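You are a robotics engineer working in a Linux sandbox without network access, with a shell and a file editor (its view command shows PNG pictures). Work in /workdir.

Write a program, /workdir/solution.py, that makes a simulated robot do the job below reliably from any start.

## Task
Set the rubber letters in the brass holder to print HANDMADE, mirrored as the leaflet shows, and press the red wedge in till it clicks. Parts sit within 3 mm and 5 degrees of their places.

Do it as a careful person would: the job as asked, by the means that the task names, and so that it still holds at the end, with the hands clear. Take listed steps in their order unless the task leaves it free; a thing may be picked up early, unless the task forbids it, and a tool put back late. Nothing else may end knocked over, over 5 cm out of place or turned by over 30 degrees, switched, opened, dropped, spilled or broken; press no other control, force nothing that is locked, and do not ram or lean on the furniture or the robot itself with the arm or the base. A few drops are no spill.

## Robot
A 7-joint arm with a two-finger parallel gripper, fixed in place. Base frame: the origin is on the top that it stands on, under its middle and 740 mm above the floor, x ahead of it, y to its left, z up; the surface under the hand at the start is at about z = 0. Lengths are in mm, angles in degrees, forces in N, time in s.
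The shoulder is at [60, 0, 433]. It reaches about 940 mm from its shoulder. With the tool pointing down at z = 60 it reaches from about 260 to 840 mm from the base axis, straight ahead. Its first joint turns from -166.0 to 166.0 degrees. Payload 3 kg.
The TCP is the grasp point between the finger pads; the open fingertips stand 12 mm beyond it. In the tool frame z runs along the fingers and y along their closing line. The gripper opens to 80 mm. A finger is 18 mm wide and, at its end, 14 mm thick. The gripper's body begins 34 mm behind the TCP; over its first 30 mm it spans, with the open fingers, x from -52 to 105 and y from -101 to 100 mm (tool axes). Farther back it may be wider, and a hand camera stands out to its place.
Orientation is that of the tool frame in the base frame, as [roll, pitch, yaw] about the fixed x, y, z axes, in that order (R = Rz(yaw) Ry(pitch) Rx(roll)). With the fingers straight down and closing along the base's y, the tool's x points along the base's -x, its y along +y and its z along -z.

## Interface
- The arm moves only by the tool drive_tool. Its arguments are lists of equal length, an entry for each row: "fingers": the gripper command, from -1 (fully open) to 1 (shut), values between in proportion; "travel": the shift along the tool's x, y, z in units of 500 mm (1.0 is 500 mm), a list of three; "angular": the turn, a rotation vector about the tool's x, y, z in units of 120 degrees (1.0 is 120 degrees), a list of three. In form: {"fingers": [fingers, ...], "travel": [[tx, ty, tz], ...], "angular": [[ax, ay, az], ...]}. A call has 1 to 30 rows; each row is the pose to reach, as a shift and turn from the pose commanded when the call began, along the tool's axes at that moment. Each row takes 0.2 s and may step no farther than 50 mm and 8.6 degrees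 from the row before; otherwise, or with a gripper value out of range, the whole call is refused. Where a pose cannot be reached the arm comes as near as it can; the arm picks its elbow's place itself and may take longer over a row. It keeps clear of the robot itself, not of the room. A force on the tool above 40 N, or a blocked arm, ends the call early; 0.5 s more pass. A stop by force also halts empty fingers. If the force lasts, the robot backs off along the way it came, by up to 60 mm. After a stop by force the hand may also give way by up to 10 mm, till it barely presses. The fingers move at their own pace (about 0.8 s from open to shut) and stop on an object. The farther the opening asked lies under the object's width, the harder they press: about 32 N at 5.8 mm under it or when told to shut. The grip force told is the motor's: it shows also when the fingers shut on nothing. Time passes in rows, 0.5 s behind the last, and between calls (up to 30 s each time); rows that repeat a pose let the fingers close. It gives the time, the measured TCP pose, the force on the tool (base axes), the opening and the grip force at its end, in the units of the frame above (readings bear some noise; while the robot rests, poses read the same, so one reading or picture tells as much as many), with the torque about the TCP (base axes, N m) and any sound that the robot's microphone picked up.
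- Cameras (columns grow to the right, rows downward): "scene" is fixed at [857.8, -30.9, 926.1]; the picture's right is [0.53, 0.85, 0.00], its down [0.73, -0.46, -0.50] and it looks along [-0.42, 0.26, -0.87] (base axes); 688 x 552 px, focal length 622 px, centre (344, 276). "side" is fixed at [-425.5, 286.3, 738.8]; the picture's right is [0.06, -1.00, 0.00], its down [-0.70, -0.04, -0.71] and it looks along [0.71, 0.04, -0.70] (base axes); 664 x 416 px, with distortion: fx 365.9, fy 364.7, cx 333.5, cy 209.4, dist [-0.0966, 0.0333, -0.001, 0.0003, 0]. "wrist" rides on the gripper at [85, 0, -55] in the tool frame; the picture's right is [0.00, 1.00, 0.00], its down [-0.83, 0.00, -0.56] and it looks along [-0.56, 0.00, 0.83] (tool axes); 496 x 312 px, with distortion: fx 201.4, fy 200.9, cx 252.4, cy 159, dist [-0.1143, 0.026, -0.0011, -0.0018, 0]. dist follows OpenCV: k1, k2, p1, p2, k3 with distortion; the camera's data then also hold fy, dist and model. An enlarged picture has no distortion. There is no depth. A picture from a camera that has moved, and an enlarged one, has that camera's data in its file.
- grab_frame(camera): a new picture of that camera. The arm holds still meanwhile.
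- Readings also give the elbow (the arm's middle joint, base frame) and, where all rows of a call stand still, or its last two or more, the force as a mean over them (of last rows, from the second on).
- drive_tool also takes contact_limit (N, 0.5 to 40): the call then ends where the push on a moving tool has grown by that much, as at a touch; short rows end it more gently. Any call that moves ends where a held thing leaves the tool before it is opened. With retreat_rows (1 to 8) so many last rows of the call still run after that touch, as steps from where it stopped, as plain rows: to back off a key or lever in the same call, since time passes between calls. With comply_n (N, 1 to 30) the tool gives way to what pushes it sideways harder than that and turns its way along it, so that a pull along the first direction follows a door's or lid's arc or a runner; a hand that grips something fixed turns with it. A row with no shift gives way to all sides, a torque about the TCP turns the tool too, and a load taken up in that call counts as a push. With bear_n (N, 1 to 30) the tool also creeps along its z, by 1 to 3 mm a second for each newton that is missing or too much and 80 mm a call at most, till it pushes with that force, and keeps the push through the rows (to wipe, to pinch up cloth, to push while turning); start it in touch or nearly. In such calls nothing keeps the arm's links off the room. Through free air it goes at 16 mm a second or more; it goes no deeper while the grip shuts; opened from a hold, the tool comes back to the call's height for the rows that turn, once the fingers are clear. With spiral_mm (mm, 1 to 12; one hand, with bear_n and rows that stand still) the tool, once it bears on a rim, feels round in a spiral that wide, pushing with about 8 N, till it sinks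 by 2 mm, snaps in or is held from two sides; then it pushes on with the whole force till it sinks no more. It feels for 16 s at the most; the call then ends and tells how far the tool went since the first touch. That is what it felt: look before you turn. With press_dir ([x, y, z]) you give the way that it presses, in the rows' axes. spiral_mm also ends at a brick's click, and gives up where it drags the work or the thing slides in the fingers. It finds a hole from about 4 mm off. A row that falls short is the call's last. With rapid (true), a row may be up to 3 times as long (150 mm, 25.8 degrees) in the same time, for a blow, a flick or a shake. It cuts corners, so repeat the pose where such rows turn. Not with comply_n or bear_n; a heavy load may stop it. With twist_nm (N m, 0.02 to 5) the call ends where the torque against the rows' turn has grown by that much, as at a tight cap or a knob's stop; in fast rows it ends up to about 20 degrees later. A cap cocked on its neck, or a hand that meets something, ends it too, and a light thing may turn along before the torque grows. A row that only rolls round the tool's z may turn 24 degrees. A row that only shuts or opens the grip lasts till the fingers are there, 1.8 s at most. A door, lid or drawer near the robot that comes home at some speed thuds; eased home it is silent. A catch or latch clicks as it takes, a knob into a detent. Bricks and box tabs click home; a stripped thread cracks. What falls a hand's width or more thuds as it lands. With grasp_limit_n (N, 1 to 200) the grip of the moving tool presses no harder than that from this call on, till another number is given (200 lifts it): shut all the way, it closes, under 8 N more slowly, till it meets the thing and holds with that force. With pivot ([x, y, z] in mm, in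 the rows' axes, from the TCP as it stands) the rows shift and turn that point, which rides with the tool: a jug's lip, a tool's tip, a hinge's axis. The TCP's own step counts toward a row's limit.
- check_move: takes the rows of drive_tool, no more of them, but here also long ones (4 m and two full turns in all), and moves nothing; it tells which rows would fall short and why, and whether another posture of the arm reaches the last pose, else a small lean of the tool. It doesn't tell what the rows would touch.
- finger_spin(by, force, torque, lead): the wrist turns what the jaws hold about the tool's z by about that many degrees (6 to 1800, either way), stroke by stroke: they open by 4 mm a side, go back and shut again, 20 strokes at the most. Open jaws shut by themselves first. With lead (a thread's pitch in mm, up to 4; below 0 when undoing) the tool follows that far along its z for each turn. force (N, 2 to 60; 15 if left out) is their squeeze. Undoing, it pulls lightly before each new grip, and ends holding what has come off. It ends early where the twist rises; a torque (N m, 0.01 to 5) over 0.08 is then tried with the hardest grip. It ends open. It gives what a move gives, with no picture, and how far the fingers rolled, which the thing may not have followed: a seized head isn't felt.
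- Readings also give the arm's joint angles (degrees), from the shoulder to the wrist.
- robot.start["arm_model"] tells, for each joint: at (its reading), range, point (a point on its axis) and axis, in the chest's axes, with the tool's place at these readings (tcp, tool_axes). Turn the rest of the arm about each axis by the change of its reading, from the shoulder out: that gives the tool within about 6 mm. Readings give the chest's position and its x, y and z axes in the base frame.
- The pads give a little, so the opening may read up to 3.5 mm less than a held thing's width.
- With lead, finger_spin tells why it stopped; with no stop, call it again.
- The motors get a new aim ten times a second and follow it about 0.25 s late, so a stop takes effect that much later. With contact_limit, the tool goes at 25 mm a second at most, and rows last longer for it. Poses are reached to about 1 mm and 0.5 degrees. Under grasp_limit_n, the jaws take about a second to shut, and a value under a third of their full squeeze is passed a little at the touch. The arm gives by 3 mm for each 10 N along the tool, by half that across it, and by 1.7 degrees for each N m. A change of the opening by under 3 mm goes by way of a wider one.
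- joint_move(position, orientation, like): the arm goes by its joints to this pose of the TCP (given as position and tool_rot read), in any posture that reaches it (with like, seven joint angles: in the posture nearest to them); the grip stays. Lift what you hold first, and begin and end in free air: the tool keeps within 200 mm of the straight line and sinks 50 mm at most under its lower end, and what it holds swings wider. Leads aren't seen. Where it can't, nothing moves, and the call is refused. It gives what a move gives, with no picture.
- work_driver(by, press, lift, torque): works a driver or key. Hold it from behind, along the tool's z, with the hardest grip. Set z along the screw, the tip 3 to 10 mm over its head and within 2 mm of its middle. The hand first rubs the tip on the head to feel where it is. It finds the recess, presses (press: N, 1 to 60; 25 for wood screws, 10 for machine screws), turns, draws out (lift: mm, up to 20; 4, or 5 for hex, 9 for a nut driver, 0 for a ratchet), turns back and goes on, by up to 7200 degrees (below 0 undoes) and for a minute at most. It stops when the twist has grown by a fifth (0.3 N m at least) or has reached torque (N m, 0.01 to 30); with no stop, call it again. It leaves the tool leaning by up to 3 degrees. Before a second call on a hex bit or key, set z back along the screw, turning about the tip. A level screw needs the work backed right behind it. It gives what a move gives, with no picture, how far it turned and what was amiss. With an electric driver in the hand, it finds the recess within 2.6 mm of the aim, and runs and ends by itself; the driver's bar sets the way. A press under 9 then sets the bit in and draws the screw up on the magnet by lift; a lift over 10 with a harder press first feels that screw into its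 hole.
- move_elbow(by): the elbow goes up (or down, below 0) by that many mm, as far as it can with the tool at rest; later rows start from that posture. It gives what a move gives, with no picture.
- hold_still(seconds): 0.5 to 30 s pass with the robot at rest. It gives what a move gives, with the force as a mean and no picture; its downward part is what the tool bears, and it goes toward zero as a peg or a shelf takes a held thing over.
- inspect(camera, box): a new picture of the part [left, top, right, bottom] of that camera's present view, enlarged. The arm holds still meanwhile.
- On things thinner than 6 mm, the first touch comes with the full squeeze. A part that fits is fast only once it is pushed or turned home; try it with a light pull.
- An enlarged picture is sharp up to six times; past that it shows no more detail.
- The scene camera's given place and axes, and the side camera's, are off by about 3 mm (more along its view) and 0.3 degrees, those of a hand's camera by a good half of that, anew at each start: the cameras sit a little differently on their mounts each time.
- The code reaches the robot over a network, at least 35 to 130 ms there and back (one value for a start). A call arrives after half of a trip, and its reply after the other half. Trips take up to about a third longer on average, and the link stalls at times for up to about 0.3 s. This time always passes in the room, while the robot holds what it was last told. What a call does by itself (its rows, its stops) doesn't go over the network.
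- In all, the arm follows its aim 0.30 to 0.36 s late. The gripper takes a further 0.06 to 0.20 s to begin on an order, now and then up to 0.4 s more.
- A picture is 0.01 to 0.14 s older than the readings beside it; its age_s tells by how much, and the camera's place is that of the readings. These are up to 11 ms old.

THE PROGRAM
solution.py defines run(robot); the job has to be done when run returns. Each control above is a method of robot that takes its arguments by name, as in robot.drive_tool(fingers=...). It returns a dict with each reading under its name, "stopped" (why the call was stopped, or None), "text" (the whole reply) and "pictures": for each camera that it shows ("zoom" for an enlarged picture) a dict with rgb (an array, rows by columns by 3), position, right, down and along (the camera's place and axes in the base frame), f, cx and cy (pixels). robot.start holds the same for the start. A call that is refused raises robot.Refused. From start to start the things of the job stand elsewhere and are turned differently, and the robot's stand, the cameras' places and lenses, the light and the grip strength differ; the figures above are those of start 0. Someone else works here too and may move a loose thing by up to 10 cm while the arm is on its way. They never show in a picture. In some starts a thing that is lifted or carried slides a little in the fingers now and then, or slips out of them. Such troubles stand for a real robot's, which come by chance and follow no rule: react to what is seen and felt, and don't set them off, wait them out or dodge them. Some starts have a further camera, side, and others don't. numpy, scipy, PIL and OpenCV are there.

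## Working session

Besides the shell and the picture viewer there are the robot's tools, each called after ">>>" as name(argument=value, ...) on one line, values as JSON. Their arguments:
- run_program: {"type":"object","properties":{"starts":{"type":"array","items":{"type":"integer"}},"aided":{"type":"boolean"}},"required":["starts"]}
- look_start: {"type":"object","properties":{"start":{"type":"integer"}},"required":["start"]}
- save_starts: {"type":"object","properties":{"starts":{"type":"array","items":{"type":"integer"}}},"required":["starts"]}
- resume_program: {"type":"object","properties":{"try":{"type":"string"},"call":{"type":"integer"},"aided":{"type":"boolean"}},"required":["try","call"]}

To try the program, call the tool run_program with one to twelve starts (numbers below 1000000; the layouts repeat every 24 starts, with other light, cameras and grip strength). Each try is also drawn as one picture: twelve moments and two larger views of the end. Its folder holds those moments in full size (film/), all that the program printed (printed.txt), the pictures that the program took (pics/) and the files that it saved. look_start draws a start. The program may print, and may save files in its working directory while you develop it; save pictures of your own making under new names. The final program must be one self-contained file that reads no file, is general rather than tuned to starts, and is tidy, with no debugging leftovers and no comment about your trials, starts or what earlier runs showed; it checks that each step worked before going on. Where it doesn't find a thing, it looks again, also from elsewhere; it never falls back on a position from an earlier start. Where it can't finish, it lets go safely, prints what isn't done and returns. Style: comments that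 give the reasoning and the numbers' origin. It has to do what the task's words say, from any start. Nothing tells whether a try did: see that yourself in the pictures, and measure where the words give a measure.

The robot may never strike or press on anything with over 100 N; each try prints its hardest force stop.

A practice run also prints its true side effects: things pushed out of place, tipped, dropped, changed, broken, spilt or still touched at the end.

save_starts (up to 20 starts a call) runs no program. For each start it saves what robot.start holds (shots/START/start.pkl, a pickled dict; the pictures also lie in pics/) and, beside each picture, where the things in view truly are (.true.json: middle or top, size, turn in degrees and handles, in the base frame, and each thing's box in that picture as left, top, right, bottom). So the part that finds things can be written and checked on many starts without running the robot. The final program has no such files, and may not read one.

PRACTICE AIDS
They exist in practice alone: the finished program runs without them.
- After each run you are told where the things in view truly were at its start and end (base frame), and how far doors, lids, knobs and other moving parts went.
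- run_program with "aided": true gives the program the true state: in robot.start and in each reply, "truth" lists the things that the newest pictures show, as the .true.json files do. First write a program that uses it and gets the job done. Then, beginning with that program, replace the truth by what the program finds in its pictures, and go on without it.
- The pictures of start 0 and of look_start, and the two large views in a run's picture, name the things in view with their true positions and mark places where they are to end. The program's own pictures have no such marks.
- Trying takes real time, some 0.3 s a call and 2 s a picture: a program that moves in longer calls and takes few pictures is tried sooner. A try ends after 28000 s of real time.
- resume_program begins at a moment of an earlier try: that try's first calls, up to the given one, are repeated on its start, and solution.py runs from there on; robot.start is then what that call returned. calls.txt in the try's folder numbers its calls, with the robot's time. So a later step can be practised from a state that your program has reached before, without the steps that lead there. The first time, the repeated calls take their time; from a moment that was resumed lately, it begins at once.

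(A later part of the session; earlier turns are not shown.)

```bash
cd /workdir; cat src/10_base.py src/20_leaflet.py
```

```text
"""Sets the rubber letters in the brass holder to print HANDMADE and locks them with the wedge.

Lengths are in mm, angles in degrees, forces in N. A pose is a 4 x 4 matrix into the base frame.
"""
import collections
import copy
import itertools

import cv2
import numpy as np
from scipy.optimize import minimize
from scipy.spatial import ConvexHull
from scipy.spatial.transform import Rotation


# ---------------------------------------------------------------------------------------------
# Poses and pictures
# ---------------------------------------------------------------------------------------------

UP = np.array([0.0, 0.0, 1.0])


def pose(at=(0, 0, 0), rot=None):
    out = np.eye(4)
    out[:3, 3] = at
    if rot is not None:
        out[:3, :3] = rot
    return out


def shift(x=0.0, y=0.0, z=0.0):
    return pose((x, y, z))


def turn(axis, angle):
    return pose(rot=Rotation.from_euler(axis, angle, degrees=True).as_matrix())


def nudge(step):
    """The pose of a small step: three shifts and a rotation vector."""
    return pose(step[:3], Rotation.from_rotvec(step[3:6], degrees=True).as_matrix())


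def step_of(T):
    return np.r_[T[:3, 3], Rotation.from_matrix(T[:3, :3]).as_rotvec(degrees=True)]


def inverse(T):
    return pose(-T[:3, :3].T @ T[:3, 3], T[:3, :3].T)


def apply(T, points):
    return np.asarray(points, float) @ T[:3, :3].T + T[:3, 3]


def heading(vector):
    return np.degrees(np.arctan2(vector[1], vector[0]))


def length(vector):
    return np.linalg.norm(vector, axis=-1)


def apart(A, B):
    """Distance and angle between two poses."""
    step = step_of(inverse(A) @ B)
    return length(step[:3]), length(step[3:])


def corners(low, high):
    return np.array(list(itertools.product(*zip(low, high))), float)


def skin(low, high, pitch):
    """Points all over the faces of a box."""
    axes = [np.linspace(a, b, max(2, int(np.ceil((b - a) / pitch)) + 1)) for a, b in zip(low, high)]
    points = np.array(list(itertools.product(*axes)))
    return points[(np.isclose(points, low) | np.isclose(points, high)).any(1)]


def box(frame, low, high):
    """A box: the pose of its middle and its half sizes."""
    low, high = np.array(low, float), np.array(high, float)
    return frame @ pose((low + high) / 2), (high - low) / 2


def moved(T, boxes):
    return [(T @ middle, half) for middle, half in boxes]


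def gap_to(obstacle, points):
    """Distance of points from a box, below 0 inside it."""
    middle, half = obstacle
    local = inverse(middle)[:3].astype(np.float32)
    flat = np.moveaxis(points, -1, 0).reshape(3, -1).astype(np.float32, copy=False)
    over = np.abs(local[:, :3] @ flat + local[:, 3:]) - np.float32(half)[:, None]
    gaps = np.sqrt((np.maximum(over, 0) ** 2).sum(0)) + np.minimum(over.max(0), 0)
    return gaps.reshape(np.shape(points)[:-1])


def hidden(boxes, eye, points, grow=-0.4):
    """Whether a box, grown by that much, is between an eye and each point."""
    blocked = np.zeros(np.broadcast(eye, points).shape[:-1], bool)
    for middle, half in boxes:
        begin, end = apply(inverse(middle), eye), apply(inverse(middle), points)
        cuts = [(side * (half + grow) - begin) / (end - begin + 1e-9) for side in (-1, 1)]
        blocked |= np.minimum(*cuts).max(-1).clip(0) < np.maximum(*cuts).min(-1).clip(None, 1)
    return blocked


def sample(image, pixels):
    """Bilinear values of an image at an array of pixels, shaped (rows, columns, 2)."""
    pixels = np.clip(pixels, -1e4, 1e4).astype(np.float32)
    return cv2.remap(image, pixels, None, cv2.INTER_LINEAR, borderMode=cv2.BORDER_REPLICATE)


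def blur(image, sigma):
    return cv2.GaussianBlur(image, (0, 0), sigma)


class View:
    """A picture as a pinhole camera would take it, with the camera's pose."""

    def __init__(self, picture, mount=None):
        axes = np.array([picture["right"], picture["down"], picture["along"]], float).T
        self.told = pose(picture["position"], Rotation.from_matrix(axes).as_matrix())
        self.pose = self.told if mount is None else self.told @ mount
        self.K = np.array([[picture["f"], 0, picture["cx"]],
                           [0, picture.get("fy") or picture["f"], picture["cy"]], [0, 0, 1]], float)
        self.dist = np.array(picture["dist"] if picture.get("dist") is not None else np.zeros(5))
        rgb = np.ascontiguousarray(picture["rgb"][..., :3])
        if self.dist.any():
            rgb = cv2.undistort(rgb, self.K, self.dist)
        self.rgb = rgb.astype(np.float32)
        self.size = np.array(rgb.shape[1::-1])
        self.screens = []  # boxes that were in the way when it was taken

    @property
    def eye(self):
        return self.pose[:3, 3]

    def depth(self, points):
        return apply(inverse(self.pose), points)[..., 2]

    def scale(self, point):
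        """Pixels for each mm at that point."""
        return self.K[0, 0] / max(self.depth(point), 1.0)

    def project(self, points):
        rays = apply(inverse(self.pose), points) @ self.K.T
        return rays[..., :2] / np.maximum(rays[..., 2:], 1e-3)

    def shows(self, points, border=0):
        pixels = self.project(points)
        return ((pixels >= border) & (pixels <= self.size - 1 - border)).all(-1) & (self.depth(points) > 1)

    def on_plane(self, pixels, point, normal=UP):
        """Where the rays through these pixels meet a plane that faces the camera."""
        pixels = np.asarray(pixels, float)
        rays = np.concatenate([pixels, np.ones_like(pixels[..., :1])], -1)
        rays = rays @ np.linalg.inv(self.K).T @ self.pose[:3, :3].T
        return self.eye + rays * ((point - self.eye) @ normal) / np.minimum(rays @ normal, -1e-6)[..., None]

    def around(self, point, scale, half):
        """The square of the view round a point, at that many pixels for each mm; black beyond its edges."""
        zoom = scale / self.scale(point)
        warp = np.c_[np.eye(2) * zoom, half - zoom * self.project(point)]
        part = copy.copy(self)
        part.K, part.size = np.vstack([warp, (0, 0, 1)]) @ self.K, np.full(2, 2 * half + 1)
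        part.rgb = cv2.warpAffine(blur(self.rgb, 0.4 / zoom), warp, (2 * half + 1,) * 2)
        return part

    def flatten(self, image, plane, cell, size, border=cv2.BORDER_REPLICATE):
        """An image of this view, resampled in cells on the xy plane of a pose, from its origin."""
        local = inverse(self.pose) @ plane
        warp = self.K @ np.c_[local[:3, :2] * cell, local[:3, 3]]
        return cv2.warpPerspective(image, warp, size, flags=cv2.INTER_LINEAR | cv2.WARP_INVERSE_MAP,
                                   borderMode=border)


# ---------------------------------------------------------------------------------------------
# The leaflet: it is the one tall thing among the parts, and it tells how the bench runs
# ---------------------------------------------------------------------------------------------

# Its frame: the origin is the middle of its lower edge, x runs along it, y points to the wall.
# The sheet is an A3 page that leans back at 62 degrees on a stand 193 mm deep.
SHEET_WIDTH, SHEET_HEIGHT, SHEET_SLOPE, STAND_DEPTH = 420, 297, 62, 193
# The title and the twelve drawings as strokes on the sheet, as measured on rectified pictures.
SHEET_STROKES = [(-182, 284, -20, 284), (-181, 227, -114, 213), (-49, 208, -8, 201), (41, 210, 92, 201),
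                 (132, 212, 191, 202), (-180, 128, -110, 115), (-88, 129, -12, 116), (13, 129, 79, 117),
                 (113, 129, 170, 119), (-191, 41, -142, 32), (-90, 41, -51, 34), (16, 56, 84, 44),
                 (115, 45, 185, 45)]


def sheet_pattern(cell):
    """How much darker than its surroundings each cell of the sheet is."""
    ink = np.zeros((SHEET_HEIGHT, SHEET_WIDTH), np.float32)
    for u0, v0, u1, v1 in SHEET_STROKES:
        cv2.line(ink, (u0 + SHEET_WIDTH // 2, v0), (u1 + SHEET_WIDTH // 2, v1), 1.0, 22)
    ink = blur(ink, 0.6 * cell) - blur(ink, 25)
    ink = ink[cell:-cell:cell, cell:-cell:cell]
    return ink - ink.mean()


def sheet_match(view, blue, frame, pattern, cell, slide=0):
    """Correlation of a view with the sheet, for each cell that the frame may slide along its x."""
    plane = frame @ turn("x", SHEET_SLOPE) @ shift(cell - SHEET_WIDTH / 2 - slide * cell, cell)
    if apply(inverse(plane), view.eye)[2] < 40:
        return np.zeros(2 * slide + 1)
    flat = view.flatten(blue, plane, cell, (pattern.shape[1] + 2 * slide, pattern.shape[0]),
                        cv2.BORDER_CONSTANT)
    along = apply(plane, np.outer(np.arange(flat.shape[1]), (cell, 0, 0)) + (0, SHEET_HEIGHT / 2, 0))
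    seen = ((flat > 2.5) & (view.depth(along) > 60)).astype(np.float32)
    around = blur(flat * seen, 25 / cell) / (blur(seen, 25 / cell) + 1e-3)
    ink = np.clip(around - flat, -0.2, 0.4) * seen
    # The floor under the energy keeps a bare wall from matching by its noise.
    energy = np.convolve((ink * ink).sum(0), np.ones(pattern.shape[1]), "valid") + 0.003 * pattern.size
    return cv2.matchTemplate(ink, pattern, cv2.TM_CCORR)[0] / np.sqrt(energy * (pattern ** 2).sum())


def locate_leaflet(views, guess=None):
    """The leaflet's frame and the best correlation that a view has with it."""
    blues = [blur(np.log(view.rgb[..., 2] + 15), 1.2) for view in views]

    def refine(frame, cell):
        pattern = sheet_pattern(cell)

        def matches(step):
            moved = frame @ shift(*step[:2]) @ turn("z", step[2])
            return np.array([sheet_match(v, b, moved, pattern, cell)[0] for v, b in zip(views, blues)])

        found = minimize(lambda step: -(np.maximum(matches(step), 0) ** 2).sum(), np.zeros(3),
                         method="Nelder-Mead",
                         options=dict(initial_simplex=np.vstack([np.zeros(3), np.diag([8, 8, 2.0])]),
                                      xatol=0.3, fatol=1e-3))
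        return -found.fun, frame @ shift(*found.x[:2]) @ turn("z", found.x[2]), matches(found.x).max()

    guesses = [guess]
    if guess is None:
        # It faces the robot from within the arm's reach; every such place is tried in coarse steps.
        cell, slide, tried = 12, 70, []
        pattern = sheet_pattern(cell)
        for yaw, away in itertools.product(range(0, 360, 4), range(200, 860, 14)):
            frame = turn("z", yaw) @ shift(y=away)
            score = sum(np.maximum(sheet_match(v, b, frame, pattern, cell, slide), 0) ** 2
                        for v, b in zip(views, blues))
            tried.append((score.max(), frame @ shift((score.argmax() - slide) * cell)))
        guesses = [frame for _, frame in sorted(tried, key=lambda entry: -entry[0])[:6]]
    return max((refine(frame, 6) for frame in guesses), key=lambda entry: entry[0])[1:]



def square_to_wall(views, leaflet, screens):
    """The leaflet's frame turned square to the wall behind it, at whose foot the bench's blue ends."""
    line = np.outer(np.arange(-660, 661, 10), (1, 0, 0))
    tried = list(itertools.product(np.arange(-9, 9.1, 0.5), range(182, 219, 3)))
    sides = [np.array([apply(leaflet @ turn("z", yaw), line + (0, away + y, 0)) for yaw, away in tried])
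             for y in (-10, 10)]
    scores = np.zeros(len(tried))
    for view in views:
        plain = np.all([view.shows(side, 3) & ~hidden(screens, view.eye, side, 15) for side in sides], 0)
        bench, wall = (sample(blur(tints(view.rgb)[..., 0], 0.7), view.project(side)) for side in sides)
        # The step is about 0.1; the cap keeps pieces that stand on the line from counting for more.
        scores += (plain * np.clip(wall - bench, -0.15, 0.15)).sum(1)
    return leaflet @ turn("z", tried[scores.argmax()][0])
```

```bash
cd /workdir; cat src/30_fit.py src/40_parts.py
```

```text
# ---------------------------------------------------------------------------------------------
# Fitting solid models to the edges in pictures
# ---------------------------------------------------------------------------------------------

class Shape:
    """Convex parts, and outlines drawn on them, as points along their edges.

    An outline is a closed polygon with the normal of the face that bears it.
    """

    def __init__(self, parts, outlines=(), pitch=1.5):
        self.vertices = np.vstack(parts)
        self.half = np.abs(self.vertices).max(0)
        self.planes, lines = [], []
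        for part in parts:
            planes = np.unique(ConvexHull(part).equations.round(5), axis=0)
            self.planes.append(planes)
            on_plane = np.abs(part @ planes[:, :3].T + planes[:, 3]) < 1e-2
            for a, b in itertools.combinations(range(len(part)), 2):
                normals = planes[on_plane[a] & on_plane[b], :3]
                if len(normals) == 2:
                    lines.append((part[a], part[b], *normals))
        for polygon, normal in outlines:
            lines += [(a, b, normal, normal) for a, b in zip(polygon, np.roll(polygon, -1, 0))]
        rows = []
        for a, b, first, second in lines:
            count = int(round(length(b - a) / pitch))
            rows += [(a + (b - a) * (k + 0.5) / count, (b - a) / length(b - a), first, second)
                     for k in range(count)]
        self.points, self.along, *self.normals = np.array(rows, float).transpose(1, 0, 2)

    def hides(self, eye, points):
        """Whether the shape is between an eye and each point, all in its own frame."""
        hidden = np.zeros(len(points), bool)
        for planes in self.planes:
            start = points @ planes[:, :3].T + planes[:, 3] + 0.15  # a point on a face is not hidden by it
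            rate = (eye - points) @ planes[:, :3].T
            cross = -start / np.where(np.abs(rate) < 1e-9, 1e-9, rate)
            enter = np.where(rate < 0, cross, 0).max(1).clip(0)
            hidden |= enter < np.where(rate >= 0, cross, 1).min(1).clip(None, 1)
        return hidden

    def edges(self, view, T, bold=False):
        """The edge points that a view shows, with their normals in the picture.

        Soft creases between two faces that are both in view are left out: they hardly show.
        The bold edges are the outer contour and the outlines.
        """
        eye = apply(inverse(T), view.eye)
        first, second = (((eye - self.points) * normal).sum(1) > 0 for normal in self.normals)
        bend = (self.normals[0] * self.normals[1]).sum(1)
        keep = (first | second) & ~(first & second & (bend > 0.5) & (bend < 0.999))
        keep &= ~self.hides(eye, self.points) & view.shows(apply(T, self.points), 3)
        if bold:
            behind = self.points + (self.points - eye)
            keep &= (bend > 0.999) | ((first ^ second) & ~self.hides(eye, behind))
        keep[keep] = ~hidden(view.screens, view.eye, apply(T, self.points[keep]))
        points = self.points[keep]
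        along = view.project(apply(T, points + 0.2 * self.along[keep])) - view.project(apply(T, points))
        return points, along[:, ::-1] * (1, -1) / (length(along)[:, None] + 1e-9)


def tints(rgb):
    """Red over blue and red over green, as logarithms, which a shadow hardly changes."""
    logs = np.log(rgb + 8)
    return logs[..., :1] - logs[..., 2:0:-1]


def find_edges(view, pixels, normals, reach, by_tint):
    """For each point, the offset along its normal of the likeliest edge, and that edge's contrast.

    Tint alone passes over shadows and highlights; plain colours place an edge without bias.
    """
    sigma = max(0.8, reach / 7)
    offsets = np.linspace(-reach - sigma, reach + sigma, 41)
    profile = sample(blur(view.rgb, sigma), pixels[:, None] + offsets[:, None] * normals[:, None])
    if by_tint:
        profile = 0.5 * tints(profile)
    else:
        profile = profile @ np.array([[0.25, 0.25, 0.25], [1.2, 0, -1.2], [1.2, -1.2, 0]]).T
        profile /= profile[..., :1].mean(1, keepdims=True) + 20
    slope = length(np.gradient(profile, offsets, axis=1)) * sigma
    peak = (slope[:, 1:-1] >= slope[:, :-2]) & (slope[:, 1:-1] > slope[:, 2:])
    best = (peak * np.sqrt(slope[:, 1:-1]) * np.exp(-0.7 * (offsets[1:-1] / reach) ** 2)).argmax(1)
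    rows = np.arange(len(pixels))
    before, at, after = (slope[rows, best + k] for k in range(3))
    between = np.clip(0.5 * (after - before) / (2 * at - before - after + 1e-9), -0.5, 0.5)
    return offsets[best + 1] + between * (offsets[1] - offsets[0]), at * peak[rows, best]


def fit(views, shape, T, spread, axes=np.eye(3), reaches=(3, 2, 1.2, 0.8, 0.6), mount=None):
    """Moves a shape till its edges lie on those in the views; gives its pose and the share that do.

    The spread says how far it may be from T: three shifts and three turns along the given axes.
    Each round looks for edges within one of the reaches; the wide ones use only the bold edges and
    tint, so as not to catch on a parallel edge nearby. With a mount, the hand camera's place is
    solved for too and given as a third result.
    """
    frame = pose(T[:3, 3], axes)
    # The hand camera is said to be off by about 1.7 mm and 0.17 degrees.
    spread = np.array([*spread, *([2, 2, 2, 0.2, 0.2, 0.2] if mount is not None else [])], float)
    state = np.r_[np.zeros(6), step_of(mount) if mount is not None else []]

    def placed(state):
        if mount is not None:
            for view in views:
                view.pose = view.told @ nudge(state[6:])
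        return frame @ nudge(state) @ inverse(frame) @ T

    def across(state):
        """Where each edge point lies along its normal, in mm."""
        now = placed(state)
        return np.concatenate([(view.project(apply(now, points)) * normals).sum(1) / scale
                               for view, points, normals, scale in seen])

    share = 0.0
    for reach in reaches:
        now, seen, offsets, contrast = placed(state), [], [], []
        for view in views:
            points, normals = shape.edges(view, now, bold=reach > 1.5)
            if len(points):
                scale = view.scale(apply(now, points.mean(0)))
                found = find_edges(view, view.project(apply(now, points)), normals, max(reach * scale, 2),
                                   by_tint=reach > 1.5)
                seen.append((view, points, normals, scale))
                offsets.append(found[0] / scale)
                contrast.append(found[1])
        if sum(map(len, offsets)) < 20:
            share = 0.0
            break
        offsets, contrast, here = np.concatenate(offsets), np.concatenate(contrast), across(state)
        slopes = np.array([across(state + 0.01 * unit) - here for unit in np.eye(len(state))]).T / 0.01
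        # Sensor noise gives contrasts up to about 0.015. An edge point counts as good to 0.4 mm,
        # more than its own noise, as neighbours err alike.
        trust, step = np.clip((contrast - 0.012) / 0.04, 0, 1), np.zeros(len(state))
        for _ in range(5):
            weights = trust / (1 + ((offsets - slopes @ step) / (0.35 * reach)) ** 2) ** 2 / 0.4 ** 2
            step = np.linalg.solve(slopes.T * weights @ slopes + np.diag(spread ** -2),
                                   slopes.T @ (weights * offsets) - state / spread ** 2)
        state = state + step
        share = np.mean(np.exp(-((offsets - slopes @ step) / 0.3) ** 2) * (contrast > 0.02))
    return (placed(state), share) + ((nudge(state[6:]),) if mount is not None else ())


def warmth(view):
    """How much warmer than the bench each pixel is: the fingers 0.15, rubber 0.3, wood 0.5, brass 0.9.

    The grey bench is the coldest thing that fills much of a picture, so it gives the camera's cast.
    """
    tint = tints(blur(view.rgb, 0.8))[..., 0]
    return tint - np.percentile(tint[view.rgb.any(-1)], 20)


def match(view, shape, poses, radius, normal=UP):
    """Slides a shape's picture over a view, for poses about one point, in a plane through each.

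    Gives scores (up to 1) and poses, the best first. Half of a score is for edges that run as the
    shape's do, half for a warm inside with a cold rim.
    """
    centre, size = poses[0][:3, 3], length(shape.half)
    scale = 6.4 / np.sqrt(size)  # coarse enough that an edge 5 degrees askew still counts
    half, slide = int(1.25 * size * scale) + 5, int(radius * scale)
    part = view.around(centre, scale, half + slide)
    seen = cv2.erode(part.rgb.any(-1).astype(np.uint8), np.ones((5, 5), np.uint8)) > 0
    if not seen.any():
        return []
    pixels = np.dstack(np.meshgrid(*map(np.arange, part.size)))
    known = hidden(view.screens, part.eye, part.on_plane(pixels, np.zeros(3)), 0.5)
    colours = blur(np.dstack([0.4 * np.log(part.rgb.mean(-1) + 12), tints(part.rgb)]), 0.9)
    down, right = np.gradient(colours, axis=(0, 1))
    # Doubled angles make the two signs of a slope alike. Slopes of 0.03 a pixel are clear edges.
    runs = np.dstack([(right ** 2 - down ** 2).sum(-1), 2 * (right * down).sum(-1)])
    runs /= length(runs)[..., None] + 0.03 ** 2
    field = np.dstack([runs * seen[..., None], np.clip((warmth(part) - 0.18) / 0.08, -1, 1) * seen * ~known])
    far = np.hypot(*np.ogrid[-slide:slide + 1, -slide:slide + 1]) > slide
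    bare, found = copy.copy(part), []
    bare.screens = []
    for T in poses:
        points, normals = shape.edges(bare, T)
        column, row = (bare.project(apply(T, points)) - slide).round().astype(int).clip(0, 2 * half).T
        template = np.zeros((2 * half + 1, 2 * half + 1, 3), np.float32)
        template[row, column, :2] = np.c_[normals[:, 0] ** 2 - normals[:, 1] ** 2, 2 * normals.prod(1)]
        template /= 2 * max(len(set(zip(row, column))), 1)
        inside = np.zeros(template.shape[:2], np.uint8)
        hull = cv2.convexHull((bare.project(apply(T, shape.vertices)) - slide).round().astype(np.int32))
        cv2.fillConvexPoly(inside, hull, 1)
        rim = cv2.dilate(inside, np.ones((9, 9), np.uint8)) - inside
        template[..., 2] = inside / (4.0 * inside.sum() + 1) - rim / (4.0 * rim.sum() + 1)
        scores = cv2.matchTemplate(field.astype(np.float32), template, cv2.TM_CCORR) - far
        _, score, _, offset = cv2.minMaxLoc(scores)
        at = part.on_plane(part.project(T[:3, 3]) + offset - slide, T[:3, 3], normal)
        found.append((score, pose(at, T[:3, :3])))
    return sorted(found, key=lambda entry: -entry[0])

# ---------------------------------------------------------------------------------------------
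# The parts, as measured in enlarged pictures, and how they are found and read
# ---------------------------------------------------------------------------------------------

def rectangle(half_x, half_y, z):
    return np.array([(-half_x, -half_y, z), (half_x, -half_y, z), (half_x, half_y, z), (-half_x, half_y, z)])


def seam(half_x, half_y, z):
    """A line round a block, as an outline on each of its sides."""
    ring = rectangle(half_x, half_y, z)
    return [(ring[[k, (k + 1) % 4]], normal)
            for k, normal in enumerate([(0, -1, 0), (1, 0, 0), (0, 1, 0), (-1, 0, 0)])]


# The holder's origin is under its middle and its x points to the red mark. A piece's origin is its
# middle, and in its place its axes are the holder's: a letter has its rubber at +z and its label
# at -y, the wedge has its tip at -z and its slope at +x.
MARK = rectangle(4, 6, 25.1) + (91.7, 0, 0)
HOLDER = Shape([corners((-100.3, -22, 1), (100.3, 22, 8)), corners((-97, -18.9, 8), (97, 18.9, 25))],
               [(MARK, UP)], pitch=3)
HOLDER_BOXES = [box(np.eye(4), low, high) for low, high in [
    ((-100, -22, 0), (100, 22, 8.5)), ((-97, -19, 8), (97, -10.4, 25)), ((-97, 10.4, 8), (97, 19, 25)),
    ((-97, -19, 8), (-88.5, 19, 25)), ((88, -19, 8), (97, 19, 25))]]
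LETTER = Shape([np.vstack([corners((-10, -10, -17), (10, 10, 14)), rectangle(9, 9, -18)]),
                corners((-9.6, -9.6, 14), (9.6, 9.6, 16.5))], seam(10, 10, 14))
WEDGE = Shape([np.vstack([corners((-7.5, -9.9, 3), (7.5, 9.9, 22)), rectangle(4.15, 9.9, -22) - (3.35, 0, 0)])],
              seam(7.5, 9.9, 3))

# The leaflet's steps, from the holder's plain end: HANDMADE reads mirrored from above. The channel's
# floor is 9 mm up, it begins 88.5 mm from the middle, and the letters are 20 mm wide.
STEPS = [(name, shift(-78.5 + 20 * k, 0, 27)) for k, name in enumerate("EDAMDNAH")]
STEPS.append(("wedge", shift(79.5, 0, 31)))

# The faces that a piece can rest on, each with the turn after which it looks the same.
RESTS = {LETTER: [(np.eye(4), 90), (turn("y", 90), 360), (turn("y", 180), 90)],
         WEDGE: [(turn(axis, angle), 360) for axis, angle in
                 [("y", 0), ("y", -90), ("y", 75), ("y", 180), ("x", 90), ("x", -90)]]}

# The middle lines of the letters' strokes as they show on the rubber, mirrored. O, R, S and T are
# the spare letters in the boards.
GLYPHS = {
    "A": [[(-5, -7.5), (0, 7.5), (5, -7.5)], [(-3, -2.4), (3, -2.4)]],
    "D": [[(7, 5.8), (0, 5.8), (-2.6, 5), (-4.3, 3), (-4.9, 0), (-4.3, -3), (-2.6, -5), (0, -5.8), (7, -5.8)],
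          [(4.8, -8), (4.8, 8)]],
    "E": [[(-8, 5.8), (8, 5.8)], [(-8, -5.8), (8, -5.8)], [(-4.4, 0.3), (4.3, 0.3)], [(4.6, -8), (4.6, 8)]],
    "H": [[(-4.8, -8), (-4.8, 8)], [(4.8, -8), (4.8, 8)], [(-4.7, 0.3), (4.7, 0.3)]],
    "M": [[(-5.3, -8), (-5.3, 7), (-3.8, 7), (0, -5), (3.8, 7), (5.3, 7), (5.3, -8)]],
    "N": [[(-4.8, 8), (-4.8, -7), (-4, -7), (4, 7), (4.8, 7), (4.8, -8)]],
    "O": [[(0, 6), (2.6, 5.2), (4.3, 3.1), (4.9, 0), (4.3, -3.1), (2.6, -5.2), (0, -6), (-2.6, -5.2),
           (-4.3, -3.1), (-4.9, 0), (-4.3, 3.1), (-2.6, 5.2), (0, 6)]],
    "R": [[(7, 5.8), (-2.2, 5.8), (-4.2, 3.7), (-4.2, 1.5), (-2.2, -0.5), (4.3, -0.5)], [(-1.5, -1), (-5.3, -7.5)],
          [(4.7, -8), (4.7, 8)]],
    "S": [[(-4.2, 4.5), (-2.8, 5.5), (0, 5.9), (3, 5.2), (4.4, 3), (2.8, 1), (-2.8, -1), (-4.6, -3.3),
           (-3, -5.5), (0, -5.9), (3, -5.5), (4.8, -4.5)]],
    "T": [[(-8, 5.8), (8, 5.8)], [(0, 5.7), (0, -8)]]}
# The rubber's face, and the label, which is 0.62 times as large and not mirrored.
TYPE_FACE = shift(z=16.9)
LABEL_FACE = shift(0, -10, 6.5) @ turn("x", 90) @ np.diag([-0.62, 0.62, 1, 1])
# The turns that leave a letter's outline the same: the last four swap head and foot.
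BLOCK_TURNS = [flip @ turn("z", roll) for flip in (np.eye(4), shift(z=-1.5) @ turn("x", 180))
               for roll in range(0, 360, 90)]


def ink_of(brightness):
    """Strokes, on cells of 0.5 mm, freed of the shading."""
    return blur(brightness, 7) - blur(brightness, 1)


def glyph_ink(strokes):
    """A glyph on cells of 0.5 mm. It is 13.4 x 14.6 mm; its strokes are 3.7 mm wide and 2.9 mm high."""
    paper = np.ones((185, 185), np.float32)
    cv2.polylines(paper, [(np.array(line) * 10 + 92).round().astype(np.int32) for line in strokes], False, 0, 28)
    paper = np.pad(cv2.erode(paper, np.ones((1, 9)))[19:166, 25:160], ((19, 19), (25, 25)), constant_values=1)
    return ink_of(cv2.resize(paper, (37, 37), interpolation=cv2.INTER_AREA))[2:-2, 2:-2]


GLYPH_INKS = [glyph_ink(strokes) for strokes in GLYPHS.values()]


def face_votes(looks, face):
    """How much a face speaks for each glyph: from -0.4 if it is bare to 0.6, and 0 if it is unseen."""
    votes, weights = np.zeros(len(GLYPHS)), 0.0
    for view, T in looks:
        plane = T @ face
        sight = view.eye - plane[:3, 3]
        slant, spots = sight @ plane[:3, 2] / length(sight), apply(plane, rectangle(7, 7, 0.5))
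        if slant > 0.3 and view.shows(spots).all() and not hidden(view.screens, view.eye, spots).any():
            sharp = blur(np.log(view.rgb[..., 0] + 12), 0.15 * view.scale(plane[:3, 3]))
            ink = ink_of(view.flatten(sharp, plane @ shift(-9, -9), 0.5, (37, 37)))
            # Wood grain and noise are far fainter than print, and must not count as much.
            clear = np.clip(ink[4:-4, 4:-4].std() / 0.06, 0, 1)
            scores = [cv2.matchTemplate(ink, glyph, cv2.TM_CCOEFF_NORMED).max() for glyph in GLYPH_INKS]
            weight = (slant * 200 / max(length(sight), 200)) ** 2
            votes += weight * (clear * np.array(scores) - 0.4)
            weights += weight
    return votes / max(weights, 0.08)


def redness(view, points):
    """Red over green at these points: 0.25 on wood and brass, 0.6 and more on red."""
    return tints(sample(blur(view.rgb, 1), view.project(points)[None]))[0, :, 1]


def in_view(view, shape, T):
    """The share of a shape that a view shows."""
    spots = apply(T, shape.vertices * 0.7)
    return (view.shows(spots) & ~hidden(view.screens, view.eye, spots)).mean()


# Of a piece's edges, 0.8 to 0.95 fit where it truly is, and mostly under 0.65 in a wrong pose.
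GOOD_FIT = 0.7


def lean_of(shape, T):
    """By how much a piece is off resting flat on a face."""
    ups = np.vstack([np.eye(3), -np.eye(3)] + [rest[2, :3] for rest, _ in RESTS[shape]])
    return np.degrees(np.arccos(min((ups @ T[2, :3]).max(), 1)))


def fit_piece(view, shape, T):
    """Fits a piece as it is tilted, then freely. A leaning pose is unlikely, and has to fit better."""
    T, share = fit([view], shape, T, (4, 4, 3, 0.7, 0.7, 8), reaches=(2.5, 1.6, 1, 0.7, 0.5))
    share -= 0.1 * (lean_of(shape, T) > 4)
    if share > 0.8:
        return T, share
    leaning, better = fit([view], shape, T, (4, 4, 4, 15, 15, 10), reaches=(4, 3, 2.5, 1.6, 1, 0.7, 0.5))
    return (leaning, better - 0.1) if better - 0.1 > share else (T, share)


def candidates(view, near, radius, levels):
    """Shapes and poses of a piece that may rest near a point, at about one of these levels; the best first."""
    grid = np.mgrid[-radius:radius:2.0, -radius:radius:2.0, 0:1].reshape(3, -1).T + near
    red = (redness(view, grid) > 0.48).sum() > 20  # 80 mm2, a quarter of the wedge's end
    found, warm = [], warmth(view)
    for shape, level in itertools.product([LETTER, WEDGE] if red else [LETTER], levels):
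        poses, tried = [], []
        for rest, period in RESTS[shape]:
            at = view.on_plane(view.project(near), UP * (level - apply(rest, shape.vertices)[:, 2].min()))
            poses += [pose(at) @ turn("z", yaw) @ rest for yaw in range(0, period, 10)]
        for _, T in match(view, shape, poses, radius):
            if len(tried) < 5 and all(apart(T, other)[0] > 5 or apart(T, other)[1] > 15 for other in tried):
                tried.append(T)
                T, share = fit_piece(view, shape, T)
                spots = apply(T, shape.vertices * 0.5)
                is_red = np.median(redness(view, spots)) > 0.45
                is_brass = np.median(sample(warm, view.project(spots)[None])) > 0.8
                # No piece is inside another thing; 3 mm are allowed for the errors of both.
                core = apply(T, skin(3 - shape.half, shape.half - 3, 5) * (0.3 if shape is WEDGE else 1, 1, 1))
                clash = any(gap_to(screen, core).min() < 0 for screen in view.screens)
                if not clash and (is_red if shape is WEDGE else not (is_red or is_brass)):
                    found.append((share * min(1, in_view(view, shape, T) / 0.6), shape, T))
    return sorted(found, key=lambda entry: -entry[0])


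def scatter(view, T):
    """The covariance of a piece's place in one view: 0.4 % of the distance sideways, 1.5 % in depth."""
    sight = T[:3, 3] - view.eye
    return 0.004 ** 2 * (sight @ sight) * np.eye(3) + 0.015 ** 2 * np.outer(sight, sight)


# What a piece may rest on: the bench or a board; the channel's floor, the holder's rim or the row.
ON_BENCH, ON_HOLDER = (0, 6), (9, 25, 45)


class Piece:
    """A letter or the wedge. Its looks are the views of it where it is now, each with its pose in it."""

    def __init__(self, shape, T, floors):
        self.shape, self.name, self.vote = shape, None, 0.0
        self.sites = []  # where it was found, and where it was put since
        self.put(T, floors)

    def put(self, T, floors):
        self.pose, self.floors, self.looks = T, floors, []
        self.oriented = self.studied = False
        self.sites.append(T[:3, 3])

    @property
    def centre(self):
        return self.pose[:3, 3]

    @property
    def box(self):
        return self.pose, self.shape.half

    @property
    def level(self):
        return apply(self.pose, self.shape.vertices)[:, 2].min()

    @property
    def seen_closely(self):
        return any(length(view.eye - self.centre) < 260 for view, _ in self.looks)

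    def note(self, view, T):
        """Takes in one more look; earlier ones that disagree with it are void."""
        twins = [T @ block for block in BLOCK_TURNS] if self.shape is LETTER else [T]
        T = min(twins, key=lambda twin: apart(self.pose, twin)[1])

        def agrees(old_view, old):
            miss, both = (T - old)[:3, 3], scatter(view, T) + scatter(old_view, old)
            return apart(old, T)[1] < 15 and miss @ np.linalg.solve(both, miss) < 4 ** 2

        kept = [look for look in self.looks if agrees(*look)]
        self.studied &= len(kept) > 0
        self.looks = kept + [(view, T)]
        weights = [np.linalg.inv(scatter(*look)) for look in self.looks]
        spread = np.linalg.inv(sum(weights))
        centre = spread @ sum(weight @ each[:3, 3] for weight, (_, each) in zip(weights, self.looks))
        self.pose = pose(centre, self.looks[np.argmax([np.trace(weight) for weight in weights])][1][:3, :3])
        # The floor is known better than the depth in a picture, so the piece is slid onto it. Fits
        # come out about 1.3 mm too low, as the shadow hides the foot.
        rise = min((floor - self.level for floor in self.floors), key=lambda rise: abs(rise - 1.3))
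        if rise > -4:
            self.pose = pose(spread[2] / spread[2, 2] * rise) @ self.pose
        self.read()

    def read(self):
        """Tells the letter and turns its pose to suit.

        Only the label tells which way up H and N are; only its profile makes sure of the wedge.
        """
        if self.shape is WEDGE:
            sights = [(view.eye - self.centre) / length(view.eye - self.centre) for view, _ in self.looks]
            self.name, self.oriented = "wedge", np.abs(np.array(sights) @ self.pose[:3, 1]).max() > 0.4
            return
        votes = np.array([face_votes(self.looks, block @ TYPE_FACE) + 0.5 * face_votes(self.looks, block @ LABEL_FACE)
                          for block in BLOCK_TURNS])
        votes[0] += 0.015  # a tie leaves the pose as it is
        block, glyph = np.unravel_index(votes.argmax(), votes.shape)
        self.pose = self.pose @ BLOCK_TURNS[block]
        self.looks = [(view, T @ BLOCK_TURNS[block]) for view, T in self.looks]
        # The closest pair of glyphs, D and O, differ by 0.1.
        self.vote = votes[block, glyph]
        named = self.vote > 0.2 and self.vote - np.delete(votes, glyph, 1).max() > 0.04
        self.name = list(GLYPHS)[glyph] if named else None
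        self.oriented = named and self.vote - np.delete(votes[:, glyph], block).max() > 0.08

    def refit(self, view):
        """Finds the piece again in a view, about where it was; false if it doesn't show there."""
        T, share = fit_piece(view, self.shape, self.pose)
        # Its pose so far wins a tie.
        found = [(share + 0.03, self.shape, T)] + candidates(view, self.centre, 12, (self.level,))
        share, _, T = max((entry for entry in found if entry[1] is self.shape), key=lambda entry: entry[0])
        if share > GOOD_FIT - 0.05:
            self.note(view, T)
        return share > GOOD_FIT - 0.05


def match_holder(view, near):
    """The holder's rough pose near a point, with either end as its x, and its score."""
    score, T = 0.0, pose(near * (1, 1, 0))
    for reach in (110, 25):  # once more from where it was found, as the perspective there differs
        found = match(view, HOLDER, [pose(T[:3, 3]) @ turn("z", yaw) for yaw in range(0, 180, 4)], reach)
        score, T = found[0] if found else (0.0, T)
    return T, score


def ends_shown(view, brass, T):
    """For each end of the holder in plain view, how well the brass stops there: up to 1."""
    scores = []
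    for end in (T, T @ turn("z", 180)):
        # Lines 3 to 4 mm inside and outside the end's lower and upper edges.
        inside, beyond = (apply(end, [(x, y, z) for x, z in lines for y in range(-16, 17, 4)])
                          for lines in (((97, 3), (94, 22)), ((104, 0), (101, 28))))
        beyond = view.on_plane(view.project(beyond), np.zeros(3))
        beyond = beyond[~hidden(moved(T, HOLDER_BOXES), view.eye, beyond, 1.5)]
        inside, beyond = (spots[view.shows(spots) & ~hidden(view.screens, view.eye, spots, 1.5)]
                          for spots in (inside, beyond))
        if min(len(inside), len(beyond)) > 3:
            scores.append(sample(brass, view.project(inside)[None]).mean() - sample(brass, view.project(beyond)[None]).mean())
    return np.array(scores)


FLAT = (4, 4, 0.01, 0.01, 0.01, 3)  # how far the holder may be from a guess: it lies flat on the bench


def fit_holder(view, T, ends):
    """The holder's pose, or None unless that many of its ends show: its long edges fit anywhere along it."""
    brass, slides = (warmth(view) > 0.35).astype(np.float32), np.arange(-30, 31, 1.5)
    for reaches in ((7, 5, 3), (3, 2)):
        T, _ = fit([view], HOLDER, T, FLAT, reaches=reaches)
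        scores = np.array([(ends_shown(view, brass, T @ shift(x)) - 0.3).sum() for x in slides])
        T = T @ shift(np.median(slides[scores > scores.max() - 0.1]))
    T, share = fit([view], HOLDER, T, FLAT, reaches=(3, 2, 1.4, 1, 0.8, 0.6))
    return T if share > 0.45 and (ends_shown(view, brass, T) > 0.6).sum() >= ends else None


def mark_seen(view, T):
    """Whether the red mark is where a pose of the holder has it."""
    spots = apply(T, np.mgrid[87:97:2.0, -5:6:2.0, 25:26].reshape(3, -1).T)
    spots = spots[view.shows(spots) & ~hidden(view.screens, view.eye, spots)]
    return len(spots) > 10 and (redness(view, spots) > 0.45).mean() > 0.25
```

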